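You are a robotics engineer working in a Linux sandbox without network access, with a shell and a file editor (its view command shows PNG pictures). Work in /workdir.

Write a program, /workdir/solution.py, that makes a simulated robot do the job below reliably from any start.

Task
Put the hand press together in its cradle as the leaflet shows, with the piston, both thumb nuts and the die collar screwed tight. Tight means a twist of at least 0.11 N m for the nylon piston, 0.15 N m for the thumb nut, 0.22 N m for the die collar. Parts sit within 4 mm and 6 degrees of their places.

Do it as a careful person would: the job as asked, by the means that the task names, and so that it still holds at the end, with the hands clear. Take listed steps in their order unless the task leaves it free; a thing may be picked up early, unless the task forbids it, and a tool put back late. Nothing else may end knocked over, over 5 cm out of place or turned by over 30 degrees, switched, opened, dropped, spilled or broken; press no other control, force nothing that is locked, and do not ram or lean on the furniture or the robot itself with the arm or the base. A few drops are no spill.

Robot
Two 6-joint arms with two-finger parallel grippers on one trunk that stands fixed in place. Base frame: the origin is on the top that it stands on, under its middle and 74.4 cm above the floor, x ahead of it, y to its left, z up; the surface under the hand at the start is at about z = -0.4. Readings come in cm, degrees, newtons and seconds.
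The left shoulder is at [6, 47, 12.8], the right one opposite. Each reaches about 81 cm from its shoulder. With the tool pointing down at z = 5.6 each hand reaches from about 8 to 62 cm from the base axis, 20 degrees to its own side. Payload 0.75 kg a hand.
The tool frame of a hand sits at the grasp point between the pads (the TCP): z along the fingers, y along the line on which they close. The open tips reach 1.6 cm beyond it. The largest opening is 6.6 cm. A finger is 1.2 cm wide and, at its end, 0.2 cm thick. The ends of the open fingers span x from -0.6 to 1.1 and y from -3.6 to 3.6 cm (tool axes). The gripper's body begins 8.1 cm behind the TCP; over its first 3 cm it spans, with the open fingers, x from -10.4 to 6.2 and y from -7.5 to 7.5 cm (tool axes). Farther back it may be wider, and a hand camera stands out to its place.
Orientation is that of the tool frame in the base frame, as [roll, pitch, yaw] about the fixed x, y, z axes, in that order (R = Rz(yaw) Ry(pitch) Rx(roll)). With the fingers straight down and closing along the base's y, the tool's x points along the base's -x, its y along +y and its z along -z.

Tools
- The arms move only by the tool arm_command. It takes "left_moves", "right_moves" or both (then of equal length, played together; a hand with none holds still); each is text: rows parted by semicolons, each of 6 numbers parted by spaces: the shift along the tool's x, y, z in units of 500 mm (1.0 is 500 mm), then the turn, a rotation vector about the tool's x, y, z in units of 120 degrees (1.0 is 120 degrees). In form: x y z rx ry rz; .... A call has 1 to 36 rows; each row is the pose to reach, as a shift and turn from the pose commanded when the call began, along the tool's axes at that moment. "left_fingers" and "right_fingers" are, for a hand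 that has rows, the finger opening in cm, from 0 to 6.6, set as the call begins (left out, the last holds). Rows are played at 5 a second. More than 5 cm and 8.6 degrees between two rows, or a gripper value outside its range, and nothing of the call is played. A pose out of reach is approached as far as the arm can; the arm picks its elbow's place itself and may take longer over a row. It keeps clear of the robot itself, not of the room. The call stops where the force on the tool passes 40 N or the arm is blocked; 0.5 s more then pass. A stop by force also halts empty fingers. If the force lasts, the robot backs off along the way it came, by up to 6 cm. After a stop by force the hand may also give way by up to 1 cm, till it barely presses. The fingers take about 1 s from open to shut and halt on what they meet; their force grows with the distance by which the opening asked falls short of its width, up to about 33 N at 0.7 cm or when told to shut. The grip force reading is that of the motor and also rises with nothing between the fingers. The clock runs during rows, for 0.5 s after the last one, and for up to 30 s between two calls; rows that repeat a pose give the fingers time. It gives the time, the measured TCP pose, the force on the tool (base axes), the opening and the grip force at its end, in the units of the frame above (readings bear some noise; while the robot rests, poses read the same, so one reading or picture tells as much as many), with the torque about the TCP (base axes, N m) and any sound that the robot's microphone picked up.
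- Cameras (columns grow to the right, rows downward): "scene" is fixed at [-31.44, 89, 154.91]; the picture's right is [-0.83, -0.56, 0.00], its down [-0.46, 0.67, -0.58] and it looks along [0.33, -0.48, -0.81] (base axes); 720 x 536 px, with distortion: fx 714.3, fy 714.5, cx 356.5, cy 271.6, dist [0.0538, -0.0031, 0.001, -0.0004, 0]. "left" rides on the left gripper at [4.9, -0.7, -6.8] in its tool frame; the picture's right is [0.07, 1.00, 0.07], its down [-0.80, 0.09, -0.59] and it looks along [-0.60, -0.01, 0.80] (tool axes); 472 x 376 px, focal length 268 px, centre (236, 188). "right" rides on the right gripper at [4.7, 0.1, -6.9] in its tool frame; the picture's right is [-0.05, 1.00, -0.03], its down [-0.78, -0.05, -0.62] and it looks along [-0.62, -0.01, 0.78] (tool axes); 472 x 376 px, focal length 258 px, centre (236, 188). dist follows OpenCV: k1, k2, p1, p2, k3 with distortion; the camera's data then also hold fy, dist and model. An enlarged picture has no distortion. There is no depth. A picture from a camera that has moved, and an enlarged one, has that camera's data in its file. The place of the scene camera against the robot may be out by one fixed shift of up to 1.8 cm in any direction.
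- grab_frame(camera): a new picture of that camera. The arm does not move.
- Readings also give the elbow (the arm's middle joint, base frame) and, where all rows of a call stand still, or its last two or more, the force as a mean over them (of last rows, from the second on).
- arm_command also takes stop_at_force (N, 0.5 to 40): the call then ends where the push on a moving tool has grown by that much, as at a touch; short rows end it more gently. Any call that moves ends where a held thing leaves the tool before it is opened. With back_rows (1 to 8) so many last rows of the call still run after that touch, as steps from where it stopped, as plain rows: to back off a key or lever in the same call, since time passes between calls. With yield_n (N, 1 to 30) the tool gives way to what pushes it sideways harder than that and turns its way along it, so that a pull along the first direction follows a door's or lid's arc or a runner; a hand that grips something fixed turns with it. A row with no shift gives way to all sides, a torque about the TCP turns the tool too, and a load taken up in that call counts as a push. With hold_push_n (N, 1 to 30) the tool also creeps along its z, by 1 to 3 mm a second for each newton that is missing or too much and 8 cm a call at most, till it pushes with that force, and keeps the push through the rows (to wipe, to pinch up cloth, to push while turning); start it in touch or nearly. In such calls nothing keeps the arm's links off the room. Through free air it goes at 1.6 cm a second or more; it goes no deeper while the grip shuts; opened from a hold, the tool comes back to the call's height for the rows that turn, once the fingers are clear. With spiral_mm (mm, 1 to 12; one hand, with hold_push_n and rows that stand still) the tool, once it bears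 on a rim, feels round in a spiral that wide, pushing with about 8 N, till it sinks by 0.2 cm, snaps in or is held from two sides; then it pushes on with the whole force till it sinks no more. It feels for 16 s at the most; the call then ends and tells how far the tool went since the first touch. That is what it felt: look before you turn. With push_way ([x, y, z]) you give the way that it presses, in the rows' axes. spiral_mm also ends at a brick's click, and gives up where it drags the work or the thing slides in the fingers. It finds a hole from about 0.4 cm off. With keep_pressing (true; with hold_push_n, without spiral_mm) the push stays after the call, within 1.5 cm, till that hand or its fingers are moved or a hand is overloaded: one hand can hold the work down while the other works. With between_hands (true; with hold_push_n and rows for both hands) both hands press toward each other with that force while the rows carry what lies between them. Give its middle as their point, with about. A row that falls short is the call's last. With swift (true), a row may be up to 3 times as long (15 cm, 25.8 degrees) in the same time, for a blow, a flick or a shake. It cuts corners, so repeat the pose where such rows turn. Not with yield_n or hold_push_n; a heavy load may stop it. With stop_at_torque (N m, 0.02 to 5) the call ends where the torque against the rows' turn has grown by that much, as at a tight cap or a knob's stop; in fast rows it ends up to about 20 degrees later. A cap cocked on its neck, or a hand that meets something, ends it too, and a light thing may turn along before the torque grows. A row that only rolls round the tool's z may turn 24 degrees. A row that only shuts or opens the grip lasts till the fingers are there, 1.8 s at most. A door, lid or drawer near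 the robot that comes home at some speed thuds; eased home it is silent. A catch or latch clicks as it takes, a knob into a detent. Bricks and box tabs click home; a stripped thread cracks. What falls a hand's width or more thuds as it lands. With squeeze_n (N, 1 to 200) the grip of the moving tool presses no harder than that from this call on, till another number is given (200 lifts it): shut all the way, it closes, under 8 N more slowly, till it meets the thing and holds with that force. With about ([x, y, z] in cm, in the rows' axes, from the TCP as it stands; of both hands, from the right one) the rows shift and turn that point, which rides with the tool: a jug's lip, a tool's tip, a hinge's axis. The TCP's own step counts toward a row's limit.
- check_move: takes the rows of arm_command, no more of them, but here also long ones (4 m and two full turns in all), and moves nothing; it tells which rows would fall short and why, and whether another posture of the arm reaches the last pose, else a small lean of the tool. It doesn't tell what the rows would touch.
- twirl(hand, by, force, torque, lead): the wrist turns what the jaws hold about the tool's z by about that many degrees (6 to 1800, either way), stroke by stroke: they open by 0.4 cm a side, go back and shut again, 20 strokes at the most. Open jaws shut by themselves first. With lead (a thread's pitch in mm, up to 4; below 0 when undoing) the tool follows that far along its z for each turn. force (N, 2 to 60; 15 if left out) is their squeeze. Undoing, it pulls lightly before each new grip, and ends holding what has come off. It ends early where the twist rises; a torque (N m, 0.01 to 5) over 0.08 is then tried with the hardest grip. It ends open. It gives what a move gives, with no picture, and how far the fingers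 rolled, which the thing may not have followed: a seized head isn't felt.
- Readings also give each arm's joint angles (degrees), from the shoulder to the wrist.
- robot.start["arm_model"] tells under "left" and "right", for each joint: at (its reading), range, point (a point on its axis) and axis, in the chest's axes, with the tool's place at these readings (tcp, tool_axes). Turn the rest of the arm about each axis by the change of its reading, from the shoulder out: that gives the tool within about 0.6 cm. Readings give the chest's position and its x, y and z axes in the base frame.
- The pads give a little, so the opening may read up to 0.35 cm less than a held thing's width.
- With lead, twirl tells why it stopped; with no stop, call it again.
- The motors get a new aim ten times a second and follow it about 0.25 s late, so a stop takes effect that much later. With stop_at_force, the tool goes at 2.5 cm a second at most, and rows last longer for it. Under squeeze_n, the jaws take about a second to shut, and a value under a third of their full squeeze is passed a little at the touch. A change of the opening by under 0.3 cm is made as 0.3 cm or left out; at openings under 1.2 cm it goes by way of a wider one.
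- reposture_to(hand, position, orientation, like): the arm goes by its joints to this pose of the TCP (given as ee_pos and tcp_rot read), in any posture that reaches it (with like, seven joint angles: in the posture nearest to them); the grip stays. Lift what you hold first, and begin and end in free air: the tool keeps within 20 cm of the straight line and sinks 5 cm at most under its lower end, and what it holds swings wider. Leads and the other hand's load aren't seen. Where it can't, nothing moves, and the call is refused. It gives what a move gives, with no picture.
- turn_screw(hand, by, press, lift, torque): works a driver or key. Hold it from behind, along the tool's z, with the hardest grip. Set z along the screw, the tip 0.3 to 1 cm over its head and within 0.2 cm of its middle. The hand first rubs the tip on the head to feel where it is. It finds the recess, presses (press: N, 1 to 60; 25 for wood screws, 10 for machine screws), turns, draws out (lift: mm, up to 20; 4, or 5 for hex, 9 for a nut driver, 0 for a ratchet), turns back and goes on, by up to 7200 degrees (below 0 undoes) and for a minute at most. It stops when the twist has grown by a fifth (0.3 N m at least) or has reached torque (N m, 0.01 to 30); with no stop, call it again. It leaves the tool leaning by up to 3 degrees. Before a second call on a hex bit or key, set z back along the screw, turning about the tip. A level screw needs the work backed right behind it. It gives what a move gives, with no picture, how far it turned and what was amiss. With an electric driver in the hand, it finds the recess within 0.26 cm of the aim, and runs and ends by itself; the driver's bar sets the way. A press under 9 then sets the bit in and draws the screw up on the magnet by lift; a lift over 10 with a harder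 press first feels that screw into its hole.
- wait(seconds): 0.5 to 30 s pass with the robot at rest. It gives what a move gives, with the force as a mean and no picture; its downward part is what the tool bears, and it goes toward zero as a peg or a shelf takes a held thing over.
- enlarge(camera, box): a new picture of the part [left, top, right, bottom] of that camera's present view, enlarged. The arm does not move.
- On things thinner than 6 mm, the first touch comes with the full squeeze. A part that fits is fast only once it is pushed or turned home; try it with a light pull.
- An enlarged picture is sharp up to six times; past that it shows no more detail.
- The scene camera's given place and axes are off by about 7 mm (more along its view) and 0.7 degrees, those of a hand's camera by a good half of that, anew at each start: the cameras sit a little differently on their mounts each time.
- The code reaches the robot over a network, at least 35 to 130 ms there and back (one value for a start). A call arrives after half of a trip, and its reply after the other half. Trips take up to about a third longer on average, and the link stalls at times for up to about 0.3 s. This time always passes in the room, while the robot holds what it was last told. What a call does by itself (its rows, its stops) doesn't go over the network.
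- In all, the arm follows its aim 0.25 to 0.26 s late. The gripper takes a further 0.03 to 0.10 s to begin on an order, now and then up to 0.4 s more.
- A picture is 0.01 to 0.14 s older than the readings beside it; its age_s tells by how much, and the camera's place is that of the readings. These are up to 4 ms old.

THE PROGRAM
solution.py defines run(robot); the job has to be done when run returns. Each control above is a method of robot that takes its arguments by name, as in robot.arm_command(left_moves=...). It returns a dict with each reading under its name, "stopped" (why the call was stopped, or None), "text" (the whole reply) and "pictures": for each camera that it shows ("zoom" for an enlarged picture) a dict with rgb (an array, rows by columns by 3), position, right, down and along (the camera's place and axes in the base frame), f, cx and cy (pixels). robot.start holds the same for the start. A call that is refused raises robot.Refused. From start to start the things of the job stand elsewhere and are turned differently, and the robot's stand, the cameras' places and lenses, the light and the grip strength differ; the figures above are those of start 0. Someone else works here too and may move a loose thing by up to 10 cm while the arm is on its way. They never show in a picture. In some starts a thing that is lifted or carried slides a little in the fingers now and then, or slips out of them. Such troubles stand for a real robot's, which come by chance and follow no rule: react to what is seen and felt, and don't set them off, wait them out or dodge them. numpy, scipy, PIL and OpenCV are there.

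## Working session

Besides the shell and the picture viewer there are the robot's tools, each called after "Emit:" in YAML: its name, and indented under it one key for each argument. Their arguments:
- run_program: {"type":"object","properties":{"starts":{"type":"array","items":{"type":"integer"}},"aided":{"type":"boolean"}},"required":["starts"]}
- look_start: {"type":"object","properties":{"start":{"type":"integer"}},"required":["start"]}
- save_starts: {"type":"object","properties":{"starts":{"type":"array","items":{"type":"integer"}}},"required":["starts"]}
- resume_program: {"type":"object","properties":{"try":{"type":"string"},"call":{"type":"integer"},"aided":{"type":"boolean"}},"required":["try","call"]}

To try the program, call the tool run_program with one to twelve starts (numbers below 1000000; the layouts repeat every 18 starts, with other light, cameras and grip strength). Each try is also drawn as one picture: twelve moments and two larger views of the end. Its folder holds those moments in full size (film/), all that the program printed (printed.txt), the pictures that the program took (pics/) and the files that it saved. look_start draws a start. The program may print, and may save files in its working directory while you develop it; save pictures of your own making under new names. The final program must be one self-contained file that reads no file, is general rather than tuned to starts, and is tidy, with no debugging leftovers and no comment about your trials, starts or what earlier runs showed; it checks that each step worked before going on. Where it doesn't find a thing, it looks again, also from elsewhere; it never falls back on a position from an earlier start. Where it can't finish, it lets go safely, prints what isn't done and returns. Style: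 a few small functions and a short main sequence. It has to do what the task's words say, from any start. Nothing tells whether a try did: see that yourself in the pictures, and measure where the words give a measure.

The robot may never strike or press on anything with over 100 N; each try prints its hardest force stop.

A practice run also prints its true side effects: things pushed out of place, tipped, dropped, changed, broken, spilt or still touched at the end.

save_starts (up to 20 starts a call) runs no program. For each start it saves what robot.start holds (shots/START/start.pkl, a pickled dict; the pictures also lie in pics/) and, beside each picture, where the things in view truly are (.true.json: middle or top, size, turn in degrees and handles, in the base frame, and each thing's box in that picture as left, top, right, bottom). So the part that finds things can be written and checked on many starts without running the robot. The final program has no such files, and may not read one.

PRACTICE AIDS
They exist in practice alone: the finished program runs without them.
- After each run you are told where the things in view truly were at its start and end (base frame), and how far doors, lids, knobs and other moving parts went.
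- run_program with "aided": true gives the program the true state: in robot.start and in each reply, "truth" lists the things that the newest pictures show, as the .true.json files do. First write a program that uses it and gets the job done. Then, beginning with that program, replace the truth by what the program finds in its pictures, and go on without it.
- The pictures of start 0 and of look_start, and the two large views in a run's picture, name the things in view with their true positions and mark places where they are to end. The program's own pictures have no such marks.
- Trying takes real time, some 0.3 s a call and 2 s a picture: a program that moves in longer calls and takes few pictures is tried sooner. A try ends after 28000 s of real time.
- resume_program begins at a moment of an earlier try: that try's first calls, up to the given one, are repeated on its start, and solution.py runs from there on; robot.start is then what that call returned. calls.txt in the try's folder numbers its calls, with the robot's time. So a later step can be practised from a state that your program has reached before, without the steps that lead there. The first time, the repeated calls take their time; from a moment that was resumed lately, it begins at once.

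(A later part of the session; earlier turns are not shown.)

```bash
cd /workdir && ls && cat build.py && cat mk.sh && wc -l src/*
```

```text
build.py
dev
ed.py
exp
mk.sh
pics
runs
shots
solution.py
src
start0
truth_all.py
import glob,sys
src=''.join(open(f).read() for f in sorted(glob.glob('/workdir/src/*.py')))
extra=open(sys.argv[1]).read() if len(sys.argv)>1 else ''
open('/workdir/dev/sol.py','w').write(src)
if len(sys.argv)>1 or 'def run(' in src: open('/workdir/solution.py','w').write(src.rstrip()+'\n'+('\n\n'+extra if extra else ''))
#!/bin/bash
# ./mk.sh ['python lines']  -> solution.py = src + dev/trace.py + lines   (e.g. "_STEPS=2; _FROM=('031_start126',412)")
cd /workdir; (cat dev/trace.py; echo "$1") > /tmp/extra.py; python3 build.py /tmp/extra.py
  102 src/10_geometry.py
  123 src/20_shapes.py
  224 src/30_arm.py
   93 src/40_calibration.py
  107 src/50_fitting.py
  116 src/55_search.py
  103 src/60_moving.py
  175 src/65_looking.py
  115 src/70_planning.py
  265 src/75_handling.py
  158 src/80_assembly.py
 1581 total
```

```bash
cd /workdir && python3 build.py && sed -n 1,450p solution.py
```

```text
"""Puts the hand press together in its cradle.

Lengths are in cm and angles in degrees; a pose is a 4 x 4 matrix in the base frame.
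The arms first calibrate themselves on pictures of the bench. Every part is then found,
and measured again in the hand, by fitting its edges to the hand cameras' pictures.
"""
import copy
import itertools

import cv2
import numpy as np
from numpy.linalg import inv, norm
from scipy.ndimage import map_coordinates
from scipy.optimize import least_squares
from scipy.spatial import ConvexHull
from scipy.spatial.transform import Rotation

UP = np.array([0.0, 0.0, 1.0])
DOWN = np.diag([-1.0, 1.0, -1.0])


class Trouble(Exception):
    """A step did not work out."""


# ---------------------------------------------------------------- geometry

def pose(place=(0, 0, 0), turn=np.eye(3)):
    T = np.eye(4)
    T[:3, :3], T[:3, 3] = turn, place
    return T


def rot(vector):
    return cv2.Rodrigues(np.radians(np.asarray(vector, float)))[0]


def rx(angle):
    return rot([angle, 0, 0])


def ry(angle):
    return rot([0, angle, 0])


def rz(angle):
    return rot([0, 0, angle])


def rotvec(T):
    return Rotation.from_matrix(T[:3, :3]).as_rotvec(degrees=True)


def unit(v):
    return np.asarray(v, float) / (norm(v, axis=-1, keepdims=True) + 1e-12)


def apply(T, points):
    return np.asarray(points, float) @ T[:3, :3].T + T[:3, 3]


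def moved(T, shift=(0, 0, 0), turn=(0, 0, 0), about=None):
    """The pose turned about a point (its own origin by default) and shifted, in base axes."""
    about = T[:3, 3] if about is None else about
    R = rot(turn)
    return pose(about + shift - R @ about, R) @ T


def raised(T, height):
    return moved(T, UP * height)


def line(A, B, pace):
    """Poses from A to B, at most pace apart."""
    shift, turn = B[:3, 3] - A[:3, 3], rotvec(B @ inv(A))
    count = int(np.clip(np.ceil(max(norm(shift) / pace, norm(turn) / 6)), 1, 35))
    return [moved(A, shift * k, turn * k) for k in np.linspace(0, 1, count + 1)]


def gap(A, B, lever=6):
    """How far two poses are apart, with their turn counted at the end of a lever."""
    return max(norm(A[:3, 3] - B[:3, 3]), lever * np.radians(norm(rotvec(A @ inv(B)))))


def heading(v):
    return np.degrees(np.arctan2(v[1], v[0]))


def wrapped(angle, period=360):
    return (angle + period / 2) % period - period / 2


def tilt(T):
    return np.degrees(np.arccos(np.clip(T[2, 2], -1, 1)))


def swing(a, b):
    """The rotation vector that takes direction a to direction b."""
    axis = np.cross(a, b)
    return unit(axis) * np.degrees(np.arctan2(norm(axis), a @ b))


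# ---------------------------------------------------------------- shapes

def circle(r, z, x=0.0, y=0.0):
    a = np.linspace(0, 2 * np.pi, 28 if r > 0.6 else 12, endpoint=False)
    return np.c_[x + r * np.cos(a), y + r * np.sin(a), np.full(len(a), z)]


def rod(r, low, high, x=0.0, y=0.0):
    return np.vstack([circle(r, low, x, y), circle(r, high, x, y)])


def pin(r, low, high, chamfer, x=0.0):
    return np.vstack([rod(r, low, high - 2 * chamfer, x), circle(r - chamfer, high, x)])


def slab(half_outline, low, high):
    return np.array([(x, s * y, z) for x, y in half_outline for s in (1, -1) for z in (low, high)])


def pair(piece, mirror=(-1, 1, 1)):
    return [piece, piece * mirror]


class Shape:
    """Convex pieces and the rims of their holes (points, piece, facing), with edge samples."""

    def __init__(self, pieces, rims=(), spacing=0.25):
        self.pieces, self.corners = pieces, np.vstack(pieces)
        self.middle, self.half = (self.corners.max(0) + self.corners.min(0)) / 2, np.ptp(self.corners, axis=0) / 2
        self.planes, edges = [], []
        for k, points in enumerate(pieces):
            hull = ConvexHull(points)
            normals = hull.equations[:, :3]
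            self.planes.append(np.unique(hull.equations.round(5), axis=0))
            for f, (corners, others) in enumerate(zip(hull.simplices, hull.neighbors)):
                edges += [np.r_[points[corners[c - 1]], points[corners[c - 2]], normals[f], normals[g], k, 0]
                          for c, g in enumerate(others) if g > f and normals[f] @ normals[g] < 0.9999]
        for points, k, facing in rims:
            edges += [np.r_[a, b, UP * facing, UP * facing, k, 1]
                      for a, b in zip(points, np.roll(points, 1, axis=0))]
        edges = np.array(edges)
        length = norm(edges[:, 3:6] - edges[:, :3], axis=1)
        count = np.maximum(1, np.round(length / spacing)).astype(int)
        share = np.concatenate([(np.arange(n) + 0.5) / n for n in count])[:, None]
        start, end, self.side_a, self.side_b, flags = np.hsplit(np.repeat(edges, count, axis=0), [3, 6, 9, 12])
        self.points = start + share * (end - start)
        self.along = unit(end - start)
        self.length = np.repeat(length / count, count)
        self.piece = flags[:, 0]
        self.sharp = ((self.side_a * self.side_b).sum(1) < 0.85) | (flags[:, 1] > 0)

    def hides(self, eye, points, own=-1, margin=0.01):
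        hidden = np.zeros(len(points), bool)
        for k, planes in enumerate(self.planes):
            a = planes[:, :3] @ eye + planes[:, 3] - margin
            b = points @ planes[:, :3].T + planes[:, 3] - margin
            t = a / (a - b + 1e-12)
            enter = np.where(a > 0, np.where(b > 0, 2, t), 0).max(1)
            leave = np.where((a <= 0) & (b > 0), t, 1).min(1)
            hidden |= (enter < leave) & (own != k)
        return hidden

    def visible(self, eye):
        """Indices of the samples that show as edges from this point."""
        sight = unit(eye - self.points)
        a, b = (self.side_a * sight).sum(1), (self.side_b * sight).sum(1)
        k = np.flatnonzero((a * b < 0) | (self.sharp & (a > 0.05) & (b > 0.05)))
        return k[~self.hides(eye, self.points[k], self.piece[k])]

    def distance(self, points):
        return np.min([(points @ p[:, :3].T + p[:, 3]).max(-1) for p in self.planes], axis=0)


BAR = 1.24
BAR_PIECES = [slab([(-7.06, 1.27), (-1.98, 3.2), (1.98, 3.2), (7.06, 1.27)], 0, BAR),
              *pair(slab([(7.06, 1.27), (8.49, 1.05)], 0, BAR)),
              *pair(slab([(8.49, 1.05), (13.39, 1.05), (13.68, 0.76)], 0, BAR))]
POST = np.array([(x, y, z) for x in (10.95, 13.02)
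                 for y, z in ((1.17, 2.74), (2.49, 2.74), (2.49, 9.08), (1.44, 9.08), (1.17, 8.35))])
END_STOP = np.vstack([slab([(13.82, 1.89), (14.96, 1.89)], 2.74, 5.15),
                      slab([(14.08, 1.89), (14.96, 1.89)], 5.15, 5.87)])
STUD_X = 4.9
SHAPES = {
    "cradle": Shape([slab([(-15.6, 5.2), (15.6, 5.2)], 0, 0.42), slab([(-15.08, 4.22), (15.08, 4.22)], 0.42, 2.74),
                     *pair(POST), *pair(POST * (1, -1, 1)), *pair(END_STOP),
                     *pair(slab([(10.95, 1.17), (13.02, 1.17)], 2.74, 4.16))], spacing=0.5),
    "pale bar": Shape(BAR_PIECES + [rod(0.32, BAR, 2.5)], spacing=0.35),
    "dark bar": Shape(BAR_PIECES, [(circle(r, BAR, x), 0, 1) for r, x in ((1.53, 0), (0.35, STUD_X), (0.35, -STUD_X))],
                      spacing=0.35),
    "piston": Shape([rod(1.62, 0, 1.28), pin(1.08, 1.28, 6.6, 0.16)], [(circle(0.38, 0), 0, -1)]),
    "barrel": Shape([slab([(-5.93, 0.75), (-1.12, 2.07), (1.12, 2.07), (5.93, 0.75)], 0, 0.3),
                     pin(1.46, 0.3, 6.22, 0.1), *pair(pin(0.29, 0.3, 2.72, 0.11, STUD_X))],
                    [(circle(1.16, 6.22), 1, 1), (circle(1.16, 0), 0, -1)]),
    "nut": Shape([rod(0.75, 0, 0.45), rod(1.07, 0.45, 1.49)], [(circle(0.31, 1.49), 1, 1), (circle(0.31, 0), 0, -1)]),
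    "die": Shape([rod(1.05, 0, 0.49), rod(1.42, 0.49, 0.87), rod(1.02, 0.87, 1.4)]),
    "collar": Shape([rod(1.92, 0, 1.58)], [(circle(1.1, 1.58), 0, 1), (circle(1.55, 0), 0, -1)]),
    "board": Shape([slab([(-11.35, 9.95), (11.35, 9.95)], 0, 0.78), rod(0.8, 0.78, 2.3, -1.8, 5), rod(0.27, 0.78, 2.3, 8.1, 5)],
                   spacing=0.5),
    "rack": Shape([slab([(-18.5, 14), (18.5, 14)], 0, 1.4)], spacing=9),
    "robot": Shape([rod(5.5, 0, 3), rod(3, 3, 60), *pair(rod(6, 0, 20, 6, 47), (1, -1, 1)),
                    *pair(slab([(-9, 9), (14.5, 9)], 0, 1) + (0, 47, 0), (1, -1, 1))], spacing=9),
    "leaflet": Shape([np.array([(x, y, z) for x in (-21, 21) for y, z in ((-9.65, 0), (5.5, 0), (5.5, 26.5))])], spacing=1),
}
TINTS = {"barrel": (0.25, 0.25, -0.5), "collar": (0.5, 0.5, -1), "nut": (0.5, 0.5, -1), "piston": (-1.5, 0, 1.7),
         "pale bar": (0.1, 0.1, 0.1), "dark bar": (-0.4, -0.4, 0)}
LEVEL = ("cradle", "board", "leaflet")
SQUAT = ("nut", "die", "collar")
ROUND = ("piston", *SQUAT)
FAINT = ("piston", "die", "cradle")
# The width between the fingers, the place of the grip on the part, and how far beyond the TCP it lies.
GRIPS = {"pale bar": (2.2, (8.7, 0, 0.62), 1.1), "dark bar": (2.2, (8.7, 0, 0.62), 1.1),
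         "piston": (2.18, (0, 0, 5), 0.6), "barrel": (2.9, (0, 0, 4.8), 0.3), "nut": (2.14, (0, 0, 0.95), 1.1),
         "die": (2.84, (0, 0, 0.7), 1.2), "collar": (3.84, (0, 0, 0.85), 1.0)}
MIDDLE_GRIPS = {"pale bar": (0.64, (0, 0, 2), 1.1), "dark bar": (1.77, (0, 2.32, 0.85), 1.1)}
FINGER = Shape([np.array([(x, y, 1.58) for x in (-0.17, 0.85) for y in (0, 0.2)]
                         + [(-1.55, 0, -6), (2.65, 0, -6), (-2.9, 2.1, -4.7), (2.9, 2.1, -4.7)])], spacing=0.4)
PALM = np.vstack([np.mgrid[x0:x1:4j, -y:y:(2 + int(y)) * 1j, z0:z1:3j].reshape(3, -1).T for x0, x1, y, z0, z1 in (
    (-2.2, 2.2, 7.5, -9.6, -6.8), (-4, 2.5, 3.3, -22, -9.6), (4.2, 6.2, 1, -9, -6.9), (-11.5, -6, 3.6, -14.3, -9.5))])
FINGER_OUTLINE = np.vstack([np.linspace((-0.2, 0, 1.45), (-0.98, 0, -3), 8),
                            np.linspace((-0.05, 0, 1.58), (0.75, 0, 1.58), 6),
                            np.linspace((0.89, 0.25, 1.3), (1.63, 0.98, -1.6), 8)])


# ---------------------------------------------------------------- arms and cameras

JOINTS = [0, 1, 3, 4, 5, 6]
WIDE, EMPTY = 6.6, 0.2


def camera_pose(picture):
    axes = np.c_[picture["right"], picture["down"], picture["along"]]
    return pose(picture["position"], Rotation.from_matrix(axes).as_matrix())


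def rows_for(steps):
    return "; ".join(" ".join(f"{v:.6f}" for v in np.r_[T[:3, 3] / 50, rotvec(T) / 120]) for T in steps)


def finger_poses(tool, opening):
    return [tool @ pose((0, side * opening / 2, 0), np.diag([1, side, 1])) for side in (1, -1)]


def hand_points(opening):
    return np.vstack([PALM] + [apply(T, FINGER.points[::2]) for T in finger_poses(np.eye(4), opening)])


class View:
    """A hand camera's picture with the true poses of the camera and the tool."""

    def __init__(self, arm, picture, rgb):
        self.arm, self.joints, self.opening, self.rgb = arm, arm.joints, arm.opening, rgb
        self.read = camera_pose(picture) @ inv(arm.given_mount)
        f = picture["f"]
        self.lens = np.array([[f, 0, picture["cx"] - 0.5], [0, f, picture["cy"] - 0.5], [0, 0, 1]])
        self.locate()

    def locate(self):
        self.tool = self.arm.correction(self.joints) @ self.read
        self.camera = self.tool @ self.arm.mount
        self.eye = self.camera[:3, 3]
        self.matrix = self.lens @ inv(self.camera)[:3]

    def project(self, points):
        p = points @ self.matrix[:, :3].T + self.matrix[:, 3]
        return p[..., :2] / np.maximum(p[..., 2:], 0.5)

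    def shows(self, points):
        """Which points lie in the picture and not behind a finger."""
        u = self.project(points)
        shown = (u > 3).all(1) & (u < np.array(self.rgb.shape[1::-1]) - 4).all(1)
        for T in finger_poses(self.tool, self.opening):
            shown &= ~FINGER.hides(apply(inv(T), self.eye), apply(inv(T), points), margin=0.08)
        return shown

    def flattened(self, image, corner, cell, size):
        """The image laid on a level grid that begins at corner, and where it is valid."""
        H = self.matrix @ np.array([[cell, 0, corner[0]], [0, cell, corner[1]], [0, 0, corner[2]], [0, 0, 1]])
        clear = np.ones(self.rgb.shape[:2], np.uint8)
        for T in finger_poses(self.tool, self.opening):
            outline = cv2.convexHull(self.project(apply(T, FINGER.points)).astype(np.int32))
            cv2.fillConvexPoly(clear, outline, 0)
            cv2.polylines(clear, [outline], True, 0, 16)
        flat, valid = (cv2.warpPerspective(a, H, size, flags=cv2.INTER_LINEAR | cv2.WARP_INVERSE_MAP)
                       for a in (image, clear))
        ahead = H[2, 0] * np.arange(size[0]) + H[2, 1] * np.arange(size[1])[:, None] + H[2, 2] > 1
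        return flat, (valid > 0) & ahead


class Arm:
    """One arm. Its joints and its camera are not quite where they read; `errors` holds by how much.

    `load` is the thing in its hand and `held` is that thing's pose as seen from the tool.
    """

    def __init__(self, robot, side):
        self.robot, self.side = robot, side
        self.sign = 1 if side == "left" else -1
        model, chest = robot.start["arm_model"][side], np.array(robot.start["chest position"])
        self.rest, self.limits = np.array(model["at"])[JOINTS], np.array(model["range"])[JOINTS]
        self.axes, self.pivots = unit(np.array(model["axis"])[JOINTS]), np.array(model["point"])[JOINTS] + chest
        self.rest_tool = pose(model["tcp"] + chest, Rotation.from_matrix(np.transpose(model["tool_axes"])).as_matrix())
        self.wrist_point = apply(inv(self.rest_tool), self.pivots[4])
        self.span = norm(self.pivots[2] - self.pivots[1]) + norm(self.pivots[4] - self.pivots[2])
        self.errors, self.load, self.held = np.zeros(12), None, None
        self.take(robot.start)
        picture = robot.start["pictures"][side]
        self.given_mount = inv(self.read) @ camera_pose(picture)
        self.focal, self.frame = picture["f"], np.array(picture["rgb"].shape[1::-1])

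    def take(self, reply):
        angles = Rotation.from_euler("xyz", reply[self.side + "_tcp_rot"], degrees=True)
        self.read = pose(reply[self.side + "_ee_pos"], angles.as_matrix())
        self.joints = np.array(reply[self.side + "_joint angles"])[JOINTS]
        self.opening, self.wrist = reply[self.side + "_opening"], -self.sign * self.joints[5]
        self.push = reply[self.side + "_ft_force"][2]
        self.twist = -self.read[:3, 2] @ reply[self.side + "_torque"]

    @property
    def tool(self):
        return self.correction(self.joints) @ self.read

    @property
    def mount(self):
        return pose(self.errors[6:9], rot(self.errors[9:])) @ self.given_mount

    def bearing(self, point):
        return heading(point - self.pivots[0])

    def chain(self, joints):
        T, axes, pivots = np.eye(4), [], []
        for axis, pivot, angle in zip(self.axes, self.pivots, joints - self.rest):
            axes.append(T[:3, :3] @ axis)
            pivots.append(apply(T, pivot))
            T = T @ moved(np.eye(4), turn=axis * angle, about=pivot)
        return T @ self.rest_tool, np.array(axes), np.array(pivots)

    def correction(self, joints):
        """From the tool pose that is read to the true one."""
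        return self.chain(joints + self.errors[:6])[0] @ inv(self.chain(joints)[0])

    def stretch(self, target):
        """The share of its length to which the arm is stretched at a tool pose."""
        return norm(apply(target, self.wrist_point) - self.pivots[1]) / self.span

    def solve(self, target, spare=8):
        """Joint readings for a true tool pose, or None if it is out of reach or the forearm would meet the trunk."""
        if self.stretch(target) > 1:
            return None
        bearing = self.bearing(target[:3, 3])
        joints = np.array([-self.sign * bearing, 0, 90, 0, 90, self.sign * wrapped(heading(-target[:3, 0]) - bearing)])
        for _ in range(25):
            T, axes, pivots = self.chain(joints)
            miss = np.r_[target[:3, 3] - T[:3, 3], 0.3 * rotvec(target @ inv(T))]
            if norm(miss) < 0.003:
                joints -= self.errors[:6]
                inside = (joints > self.limits[:, 0] + spare) & (joints < self.limits[:, 1] - spare)
                from_trunk = norm(np.linspace(pivots[2], pivots[4], 12)[:, :2], axis=1).min()
                return joints if inside.all() and joints[4] > 15 and from_trunk > 7 + spare / 4 else None
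            J = np.r_[np.radians(np.cross(axes, T[:3, 3] - pivots)).T, 0.3 * axes.T]
            step = np.linalg.solve(J.T @ J + 1e-4 * np.eye(6), J.T @ miss)
            joints += step * min(1, 25 / abs(step).max())
        return None

    def allows(self, target, berth=0):
        """Whether the tool can be at this pose without coming too near the arm's own foot or the trunk."""
        points = apply(target, hand_points(WIDE))[:, :2]
        from_foot = norm(points - self.pivots[0, :2], axis=1).min()
        if from_foot < berth or from_foot > 15 and norm(points, axis=1).min() > 8:
            return from_foot > berth
        step = inv(self.read) @ self.reading_for(raised(target, -0.5))
        return "no clear posture" not in self.robot.check_move(**{self.side + "_moves": rows_for([step])})["text"]

    def play(self, steps, opening=None, **options):
        """One arm command; the steps are poses as seen from the tool. Tells whether a rising twist ended it."""
        if opening is not None:
            options[self.side + "_fingers"] = float(np.clip(opening, 0, WIDE))
        reply = self.robot.arm_command(**{self.side + "_moves": rows_for(steps)}, **options)
        self.take(reply)
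        if self.load:
            self.load.pose = self.tool @ self.held
        if reply["stopped"] and "torque grew" not in reply["stopped"]:
            raise Trouble(f"the {self.side} arm was stopped: {reply['stopped']}")
        return bool(reply["stopped"])

    def reading_for(self, target):
        joints = self.solve(target, spare=0)
        return inv(self.correction(self.joints if joints is None else joints)) @ target

    def follow(self, poses, opening=None):
        """Along true tool poses, taking the first one for where the tool is."""
        first, *rest = map(self.reading_for, poses)
        self.play([inv(first) @ T for T in rest + rest[-1:]], opening)

    def move(self, target, opening=None, pace=2.0):
        self.follow(line(self.tool, target, pace), opening)

    def nudge(self, target):
        """Half of the way to a pose, and again while it is far off. The soft joints would jump past a full step."""
        for tolerance in (0.1, 0.25, 0.25, 0.25, 0.3, 0.3):
            miss, turn = (target - self.tool)[:3, 3], rotvec(target @ inv(self.tool))
            if max(norm(miss * (1, 1, 0.7)), norm(turn) / 10) > tolerance:
                self.move(moved(self.tool, miss / 2, turn / 2), pace=0.3)

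    def settle(self, target, tolerance):
        """The soft joints stop short, so the rest of the way is asked for again."""
        for _ in range(5):
            if gap(self.tool, target) > tolerance:
                self.move(target, pace=0.8)

    def roll(self, angle, pace=20, **options):
        count = int(abs(angle) / pace) + 1
        return self.play([pose(turn=rz(angle * min(1, k / count))) for k in range(1, count + 3)], **options)

    def route(self, start, end):
        """The tool poses on the way between two sets of joint readings."""
        count = int(2 + max(abs(end - start)[:3].max() / 3, (abs(end - start)[3:].sum() + abs(end - start)[0]) / 7))
        return [self.chain(start + k * (end - start))[0] for k in np.linspace(0, 1, count)]

    def travel(self, joints, opening=None):
        """Through free air to these joint readings."""
        poses = self.route(self.joints, joints)
        for k in range(0, len(poses) - 1, 24):
            steps = [inv(poses[k]) @ T for T in poses[k + 1:k + 25]]
            self.play(steps + steps[-1:], opening)

    def grip(self, opening, squeeze=200):
        self.play([np.eye(4)] * 4, opening, squeeze_n=squeeze)

    def picture(self, box):
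        return self.robot.enlarge(camera=self.side, box=[float(b) for b in box])["pictures"]["zoom"]

    def wide_view(self):
        """The whole field of view at twice the sharpness."""
        w, h = self.frame // 2
        tiles = [[self.picture((i * w, j * h, i * w + w, j * h + h)) for i in (0, 1)] for j in (0, 1)]
        return View(self, tiles[0][0], np.vstack([np.hstack([t["rgb"] for t in row]) for row in tiles]))

    def view_of(self, thing):
        if thing.radius > 10:
            return self.wide_view()
        p = apply(inv(self.tool @ self.mount), thing.middle)
        half = self.frame / 2 * np.clip(self.focal * (0.8 * thing.radius + 1) / max(p[2], 1) / (self.frame[1] / 2), 1 / 6, 1)
        middle = np.clip(self.frame / 2 + self.focal * p[:2] / max(p[2], 1), half, self.frame - half)
        picture = self.picture(np.r_[middle - half, middle + half])
        return View(self, picture, picture["rgb"])


# ---------------------------------------------------------------- calibration
```

```bash
cd /workdir && sed -n 450,860p solution.py
```

```text
# ---------------------------------------------------------------- calibration

def log_image(rgb, blur):
    return cv2.GaussianBlur(np.log(rgb.astype(np.float32) + 12), (0, 0), blur)


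def bench_marks(view, cell=0.06, size=800):
    """Specks on the bench: their rough places, their rays in the camera, their descriptors."""
    middle = view.eye[:2] + 8 * unit(view.camera[:2, 2])
    corner = np.r_[middle - cell * size / 2, 0]
    flat, valid = view.flattened(log_image(view.rgb, 0.8).mean(2), corner, cell, (size, size))
    detail = np.clip(128 + 600 * (flat - cv2.GaussianBlur(flat, (0, 0), 12)), 0, 255).astype(np.uint8)
    mask = cv2.erode(valid.astype(np.uint8), np.ones((15, 15)))
    keys, descriptors = cv2.SIFT_create(contrastThreshold=0.02).detectAndCompute(detail, mask)
    best = np.argsort([-key.response for key in keys])[:1200]
    places = corner + cell * np.array([(*keys[k].pt, 0) for k in best]).reshape(-1, 3)
    return places, unit(apply(inv(view.camera), places)), descriptors[best] if len(best) else None


def shared_marks(views):
    """Rows of (view, other view, ray, other ray) for specks that two pictures share."""
    marks, rows = [bench_marks(view) for view in views], []
    for i, j in itertools.combinations(range(len(views)), 2):
        (place_i, ray_i, look_i), (place_j, ray_j, look_j) = marks[i], marks[j]
        if norm(views[i].eye - views[j].eye) > 36 or min(len(place_i), len(place_j)) < 20:
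            continue
        found = [(a.queryIdx, a.trainIdx) for a, b in cv2.BFMatcher().knnMatch(look_i, look_j, k=2)
                 if a.distance < 0.75 * b.distance and norm(place_i[a.queryIdx] - place_j[a.trainIdx]) < 10]
        if len(found) < 12:
            continue
        a, b = np.transpose(found)
        good = cv2.findHomography(place_i[a, :2], place_j[b, :2], cv2.RANSAC, 0.15)[1].ravel() > 0
        if good.sum() >= 12:
            rows += [np.r_[i, j, ray_i[u], ray_j[v]] for u, v in zip(a[good][:60], b[good][:60])]
    return np.array(rows)


def finger_outline(views):
    """The signed distance in pixels from the outline of the open fingers, which all these pictures share."""
    grey = np.percentile([cv2.cvtColor(view.rgb, cv2.COLOR_RGB2GRAY) for view in views], 65, axis=0)
    grey = cv2.GaussianBlur(grey.astype(np.float32), (0, 0), 1)
    near = np.ones((25, 25))
    dark, light = cv2.erode(grey, near), cv2.dilate(grey, near)
    finger = np.where(light - dark > 25, grey < (dark + light) / 2, grey < 70).astype(np.uint8)
    outside, inside = (cv2.distanceTransform(m, cv2.DIST_L2, cv2.DIST_MASK_PRECISE) for m in (1 - finger, finger))
    return cv2.GaussianBlur(np.where(finger, 0.5 - inside, outside - 0.5), (0, 0), 1)


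def finger_misses(view, outline):
    points = np.vstack([apply(T, FINGER_OUTLINE) for T in finger_poses(view.tool, view.opening)])
    return map_coordinates(outline, view.project(points).T[::-1], order=1, mode="nearest")


def tamed(misses, tolerance):
    return np.sign(misses) * tolerance * np.sqrt(np.log1p((misses / tolerance) ** 2))


def calibrate(arms, views):
    """Sets the arms' errors so that the pictures agree on the bench top, and returns its height."""
    rows = shared_marks(views)
    if len(rows) < 500:
        raise Trouble("the bench shows too few marks to calibrate the arms")
    i, j = rows[:, :2].T.astype(int)
    own = [[view for view in views if view.arm is arm] for arm in arms]
    outlines = [finger_outline(v) for v in own]
    usual = np.r_[np.tile([1, 1, 1, 3, 3, 3, 0.5, 0.5, 0.5, 0.4, 0.4, 0.3], len(arms)), 1]

    def misses(x, tolerance):
        for arm, errors in zip(arms, x[:-1].reshape(-1, 12)):
            arm.errors = errors
        for view in views:
            view.locate()
        cameras = np.array([view.camera for view in views])
        spots, ranges = [], 0
        for k, rays in ((i, rows[:, 2:5]), (j, rows[:, 5:8])):
            rays = np.einsum("nab,nb->na", cameras[k, :3, :3], rays)
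            reach = (x[-1] - cameras[k, 2, 3]) / rays[:, 2]
            spots.append(cameras[k, :2, 3] + reach[:, None] * rays[:, :2])
            ranges = ranges - reach / rays[:, 2]
        across = unit(np.cross(cameras[j, :3, 3] - cameras[i, :3, 3], rays)[:, :2])
        gap = (spots[1] - spots[0]) * 1000 / ranges[:, None]
        off = np.r_[(gap * across).sum(1), (gap * across[:, ::-1] * (1, -1)).sum(1)]
        fingers = np.concatenate([finger_misses(v[0], outline) for v, outline in zip(own, outlines)])
        return np.r_[tamed(off, tolerance), 3 * tamed(fingers, 2 * tolerance), 3 * x / usual]

    x = np.zeros(len(usual))
    for tolerance in (20, 3, 0.8):
        x = least_squares(misses, x, args=(tolerance,), max_nfev=15).x
    if np.median(abs(misses(x, 0.8))) > 1:
        raise Trouble("the arms' calibration does not settle")
    return x[-1]


# ---------------------------------------------------------------- fitting shapes to pictures

STEPS = np.arange(-12, 13)


class Thing:
    """A shape at a pose.

    `match` tells how well its edges showed in the last fit, from 0 to 1; `misses` lists where it was looked for in vain.
    """

    def __init__(self, name, T, size, match=0.0):
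        self.name, self.shape, self.pose, self.size, self.match = name, SHAPES[name], T, size, match
        self.radius, self.misses, self.hold = norm(self.shape.half) * size, [], GRIPS.get(name)

    def at(self, T):
        twin = copy.copy(self)
        twin.pose = T
        return twin

    def outer(self, points):
        return apply(self.pose, np.asarray(points) * self.size)

    def inner(self, points):
        return apply(inv(self.pose), points) / self.size

    @property
    def middle(self):
        return self.outer(self.shape.middle)

    @property
    def bottom(self):
        return self.outer(self.shape.corners)[:, 2].min()

    def doubts(self, seen):
        """Whether a fit is too poor to be this thing. Each time that it is missed, less is asked."""
        return seen.match < max(0.3, (0.35 if self.name in FAINT else 0.46) - 0.04 * len(self.misses))

    def edges(self, view, others):
        """The edge samples that the view shows: their places, directions and lengths."""
        k = self.shape.visible(self.inner(view.eye))
        k = k[view.shows(self.outer(self.shape.points[k]))]
        for other in others:
            k = k[~other.shape.hides(other.inner(view.eye), other.inner(self.outer(self.shape.points[k])), margin=-0.03)]
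        return self.outer(self.shape.points[k]), self.shape.along[k] @ self.pose[:3, :3].T, self.shape.length[k]


def edge_peaks(view, points, along, reach):
    """Searches the picture across each edge. In search steps: the shift per cm, the peaks, their strength."""
    u = view.project(points)
    tangent = unit(view.project(points + 0.01 * along) - u)
    normal = tangent[:, ::-1] * (1, -1)
    depth = points @ view.matrix[2, :3] + view.matrix[2, 3]
    step = max(0.7, reach * view.lens[0, 0] / np.median(depth) / 10)
    low, high = np.maximum(u.min(0) - 16 * step, 0).astype(int), (u.max(0) + 16 * step).astype(int)
    image = log_image(view.rgb[low[1]:high[1], low[0]:high[0]], max(0.7, 0.6 * step))
    lines = (u - low)[:, None] + step * STEPS[:, None] * normal[:, None]
    profile = sum(cv2.remap(image, (lines + step * k * tangent[:, None]).astype(np.float32), None, cv2.INTER_LINEAR,
                            borderMode=cv2.BORDER_REPLICATE) for k in (-1.5, 0, 1.5)) / 3
    slope = norm(profile[:, 2:] - profile[:, :-2], axis=2)
    before, here, after = slope[:, :-2], slope[:, 1:-1], slope[:, 2:]
    peaks = STEPS[2:-2] + np.clip((after - before) / (4 * here - 2 * before - 2 * after + 1e-6), -0.5, 0.5)
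    strength = np.where((here >= before) & (here > after), here ** 2 / (here ** 2 + 0.1 ** 2), 0)
    shift = normal @ view.matrix[:2, :3] - (normal * u).sum(1)[:, None] * view.matrix[2, :3]
    return shift / (depth[:, None] * step), peaks, strength


def fit(thing, views, slack, reaches, others=(), frame=None):
    """The thing moved onto the pictures' edges.

    slack says how far it may plausibly shift, turn and grow, along and about the axes of frame.
    """
    frame = pose(thing.middle) if frame is None else frame
    axes, x, stiffness = frame[:3, :3], np.zeros(7), 1 / np.square(slack)
    now = thing.at(thing.pose)
    for reach in reaches:
        rows, centre = [], frame[:3, 3] + axes @ x[:3]
        for view in views:
            points, along, length = now.edges(view, others)
            if len(points) > 8:
                shift, peaks, strength = edge_peaks(view, points, along, reach)
                J = np.c_[shift @ axes, np.radians(np.cross(points - centre, shift)) @ axes,
                          (shift * (points - now.pose[:3, 3])).sum(1)]
                rows.append((J, peaks, strength, length))
        if not rows:
            return Thing(thing.name, thing.pose, thing.size)
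        J, peaks, strength, length = map(np.concatenate, zip(*rows))
        change = np.zeros(7)
        for spread in (5, 4, 3, 2.5, 2, 1.5, 1.5):
            pull = strength * np.exp(-0.5 * ((peaks - (J @ change)[:, None]) / spread) ** 2)
            total = pull.sum(1) + 1e-9
            weighted = J.T * (length * total / (total + 0.3) / spread)
            change = np.linalg.solve(weighted @ J + np.diag(stiffness),
                                     weighted @ ((pull * peaks).sum(1) / total) - stiffness * x)
        x += change
        now = Thing(thing.name, moved(now.pose, axes @ change[:3], axes @ change[3:6], centre),
                    now.size * (1 + change[6]), np.average(pull.max(1), weights=length))
    return now


def improved(best, poses, gain, views, slack, reaches, **options):
    """The best fit so far, unless the thing fits better by this gain from one of these poses."""
    guesses = sorted((fit(best.at(T), views, slack, reaches[:3], **options) for T in poses), key=lambda g: -g.match)
    other = max((fit(guess, views, slack, reaches, **options) for guess in guesses[:3]), key=lambda g: g.match)
    return other if other.match > max(best.match + gain, 0.48) else best


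# ---------------------------------------------------------------- searching the bench

class Map:
    """What several views agree on, height by height: level edges, as doubled-angle vectors, and colour."""

    def __init__(self, views, low, high, cell):
        self.views, self.low, self.cell = views, np.array(low, float), cell
        self.size = tuple(int(n) for n in np.subtract(high, low) / cell)
        self.x, self.y = np.meshgrid(*(self.low[k] + cell * np.arange(self.size[k]) for k in (0, 1)))
        self.places = np.c_[self.x.ravel(), self.y.ravel(), np.zeros(self.x.size)]
        self.images = [cv2.convertScaleAbs(log_image(view.rgb, 8 * cell), alpha=80, beta=-196) for view in views]
        self.levels = {}

    def level(self, height):
        z = 4 * self.cell * round(height / (4 * self.cell))
        if z not in self.levels:
            edges, colours, weights = 0, 0, 0.02
            for view, image in zip(self.views, self.images):
                flat, valid = view.flattened(image, np.r_[self.low, z], self.cell, self.size)
                flat = flat / np.float32(80)
                slope = ((cv2.Sobel(flat, -1, 1, 0) + 1j * cv2.Sobel(flat, -1, 0, 1)) ** 2).sum(2)
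                slant = np.hypot(self.x - view.eye[0], self.y - view.eye[1]) / (view.eye[2] - z)
                weight = (cv2.erode(valid.astype(np.uint8), np.ones((3, 3))) / (1 + slant ** 2) ** 2).astype(np.float32)
                edges = edges + weight * slope / (abs(slope) + 0.1)
                colours, weights = colours + weight[..., None] * flat, weights + weight
            self.levels[z] = edges / weights, colours / weights[..., None]
        return self.levels[z]

    def outline_fit(self, thing, cells, free):
        """How well the outline of the thing, seen from above, fits when it is shifted to these cells."""
        k = thing.shape.visible(thing.inner(thing.middle + 60 * UP))
        k = k[thing.outer(thing.shape.points[k])[:, 2] < thing.bottom + 8.4][::1 + len(k) // 120]
        points, along = thing.outer(thing.shape.points[k]), thing.shape.along[k] @ thing.pose[:3, :3].T
        vectors = (-(along[:, 0] - 1j * along[:, 1]) ** 2 * thing.shape.length[k]).astype(np.complex64)
        offsets = np.round(points[:, :2] / self.cell).astype(int) @ (1, self.size[0])
        return sum(vector * self.level(z)[0].take(cells + offset, mode="clip") * free.take(cells + offset, mode="clip")
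                   for vector, offset, z in zip(vectors, offsets, points[:, 2])).real / abs(vectors).sum()

    def colour_fit(self, thing, free):
        """How much each cell stands out from its surroundings: in the thing's colour, or else as a spot."""
        colour = self.level(thing.middle[2])[1]
        colour = (colour - cv2.medianBlur((80 * colour).astype(np.uint8), 45) / 80) * free[..., None]
        if thing.name != "die":
            return cv2.GaussianBlur(colour @ TINTS.get(thing.name, (0, 0, 0)), (0, 0), 5).ravel()
        contrast = cv2.GaussianBlur(norm(colour, axis=2), (0, 0), 5)
        beside = [np.roll(contrast, step, (0, 1)) + np.roll(contrast, -step, (0, 1))
                  for step in (18 * circle(1, 0)[:14, :2]).astype(int)]
        return (2 * contrast - np.max(beside, axis=0)).ravel()

    def candidates(self, guesses, known):
        """Places for a thing, the likeliest first, each with its likeliest guesses and a score."""
        taken = np.zeros(self.size[::-1], np.uint8)
        for outline in (other.outer(piece)[:, :2] for other in known for piece in other.shape.pieces):
            cv2.fillConvexPoly(taken, cv2.convexHull(((outline - self.low) / self.cell).astype(np.int32)), 1)
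        free = cv2.dilate(taken, np.ones((5, 5))) == 0
        colour = self.colour_fit(guesses[0], free) - taken.ravel()
        cells = np.flatnonzero(colour >= np.sort(colour)[-30000:][0])
        colour, places = np.minimum(colour[cells], 0.3), self.places[cells]
        scores = np.array([self.outline_fit(guess, cells, free) + colour for guess in guesses], np.float32)
        peaks = scores.max(0)
        while peaks.max() > -1:
            best = peaks.argmax()
            distance = norm(places - places[best], axis=1) / self.cell
            local, spots = scores[:, distance < 4], places[distance < 4]
            yield [guesses[k].at(moved(guesses[k].pose, spots[local[k].argmax()]))
                   for k in np.argsort(-local.max(1))[:100]], (colour[best] + local.max()) / 2
            peaks[distance < 10] = -1


def resting(name, size, turn, height):
    """The thing turned like this over the origin, with its lowest point at this height."""
    shape = SHAPES[name]
    place = -turn @ shape.middle * size
    place[2] = height - size * (shape.corners @ turn[2]).min()
    return Thing(name, pose(place, turn), size)


def guesses_for(name, size, floors):
    """The ways in which a thing may be lying at these heights."""
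    def spun(step, tilts=(0,), span=360):
        return [rz(a) @ ry(t) for t in tilts for a in range(0, span, step)]

    turns = {
        "cradle": spun(3, span=180), "pale bar": spun(3, span=180), "dark bar": spun(3, span=180),
        "leaflet": [rz(a) for a in range(-140, -40, 2)],
        "board": [rz(a) for a in range(-160, -20, 3)],
        "barrel": spun(6, span=180) + [turn @ rx(t) for turn in spun(10) for t in (12, 96)],
        "piston": spun(360) + spun(10, (90, 96, 104)),
        "die": spun(360) + spun(30, (20, 38, 55, 90)),
    }.get(name, spun(360, (0, 180)) + spun(30, (20, 38, 90)))
    sizes = [size] if size else [0.92, 0.96, 1.0, 1.04, 1.08]
    return [resting(name, s, turn, floor) for s in sizes for turn in turns for floor in floors]


def nearest_views(views, thing, count):
    share = np.array([view.shows(thing.outer(thing.shape.points[::5])).mean() for view in views])
    distance = np.array([norm(view.eye - thing.middle) for view in views])
    return [views[k] for k in np.argsort(-share / distance)[:count] if share[k] > 0.2]


def search(name, size, floors, chart, known, misses=()):
    """The best match on the map for a thing, away from the known ones and preferably not where it was missed before."""
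    slack = ([1, 1, 0.2, 0.3, 0.3, 3] if name in LEVEL else [0.7, 0.7, 0.5, 12, 12, 10]) + [0.001 if size else 0.05]
    reaches = chart.cell * np.array([3, 2.5, 2, 1.3, 1, 0.7])
    places, found = list(itertools.islice(chart.candidates(guesses_for(name, size, floors), known), 30)), []
    for count, chosen in [(3, slice(1))] if name in LEVEL else [(3, slice(5)), (30, slice(5)), (6, slice(5, None))]:
        for guesses, score in places[:count]:
            views = nearest_views(chart.views, guesses[0], 5)
            for thing in (fit(guess, views, slack, reaches) for guess in guesses[chosen]):
                doubts = max(0, 3 - len(views)) + sum(norm(thing.middle - miss) < 1 for miss in misses)
                found.append((thing, score, 0.15 * doubts))
        if max(thing.match - doubt for thing, _, doubt in found) > 0.55:
            break
    return max(found, key=lambda f: f[0].match + f[1] - f[2] + 0.04 * f[0].pose[2, 2])[0]


# ---------------------------------------------------------------- moving about

class Bench:
    """The two arms, the height of the bench top and what stands on it. `press` lists what is put together so far."""

    def __init__(self, robot):
        self.arms = [Arm(robot, "right"), Arm(robot, "left")]
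        self.active = None
        self.table = 0.0
        self.fixtures, self.parts, self.press = [], [], []
        self.grips_tried = []

    @property
    def cradle(self):
        return self.press[0]

    def nearest_arms(self, thing):
        return sorted(self.arms, key=lambda arm: norm(thing.middle - arm.pivots[0]))

    def on_press(self, thing):
        return thing in self.press or (abs(self.cradle.inner(thing.middle) - 10 * UP) < (7, 2, 5.8)).all()

    def distances(self, points, ignored=None):
        """How far each point is from the nearest thing, up to 6 cm.

        Tall things get a wider berth above their foot. The rack's shape is only a bound, so fingertips may try within it.
        """
        least = np.full(len(points), 6.0)
        for thing in self.fixtures + self.parts:
            inner = thing.inner(points)
            near = (abs(inner - thing.shape.middle) < thing.shape.half + 6).all(1)
            if thing is not ignored and near.any():
                berth = np.clip(inner[near, 2] / 4, 0.3, 1.5) if thing.shape.half[2] > 10 else 0
                distance = thing.shape.distance(inner[near]) * thing.size - berth
                least[near] = np.clip(distance, 0 if thing.name == "rack" else -6, least[near])
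        return least

    def room(self, arm, *poses):
        """The least clearance of the hand and its load at these tool poses."""
        body = hand_points(WIDE)
        if arm.load:
            body = np.vstack([hand_points(arm.opening), apply(arm.held, arm.load.shape.points[::4] * arm.load.size)])
        points = np.vstack([apply(T, body) for T in poses])
        return min(self.distances(points, arm.load).min(), points[:, 2].min() - self.table)


def withdraw(bench, arm):
    """Straight up, till the hand and its load are clear."""
    for _ in range(3):
        poses = [raised(arm.tool, height) for height in range(13)]
        if bench.room(arm, poses[0]) > 1.5:
            return
        room = [min(bench.room(arm, T), 2) if arm.solve(T, spare=3) is not None else -9 for T in poses]
        arm.move(poses[np.argmax(np.round(room, 1))], pace=0.8)


def lifted(arm, T, height, aside):
    """The pose at this height or above, drawn toward the middle of the arm's range till it is in reach."""
    inward = unit(np.r_[(28, 25 * arm.sign) - T[:2, 3], 0])
    poses = (moved(T, UP * max(0, height - T[2, 3]) + pull * inward) for pull in range(aside, 25, 2))
    return next((U for U in poses if arm.solve(U, spare=4) is not None), None)


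def crossing(bench, arm, target):
    """The two ends of the lowest clear way from above the tool to above the target, if there is one."""
    need, ways = min(2.5, bench.room(arm, arm.tool, target) - 0.3), []
    for aside, height in itertools.product((0, 6, 12), (0, 9, 13, 17, 21, 25, 30)):
        A, B = (lifted(arm, T, height, aside) for T in (arm.tool, target))
        if A is not None and B is not None:
            across = arm.route(*(arm.solve(T, spare=0) + arm.errors[:6] for T in (A, B)))
            ways.append((bench.room(arm, *line(arm.tool, A, 2), *across, *line(B, target, 2)), A, B))
            if ways[-1][0] >= need:
                return A, B
    room, A, B = max(ways, key=lambda way: way[0], default=(-9, None, None))
    return (A, B) if room >= need - 1 else None


def park(bench, arm):
    go(bench, arm, pose((24, 44 * arm.sign, 26), DOWN))
    bench.active = None


def go(bench, arm, target):
    """Through free air to a tool pose, once the other arm is out of the way. An empty hand opens wide."""
    if bench.active not in (None, arm):
        park(bench, bench.active)
    bench.active = arm
    withdraw(bench, arm)
    way = crossing(bench, arm, target)
    if not way:
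        raise Trouble(f"the {arm.side} arm has no clear way")
    A, B = way
    if gap(arm.tool, A) > 0.5:
        arm.move(A)
    joints = arm.solve(B, spare=0)
```

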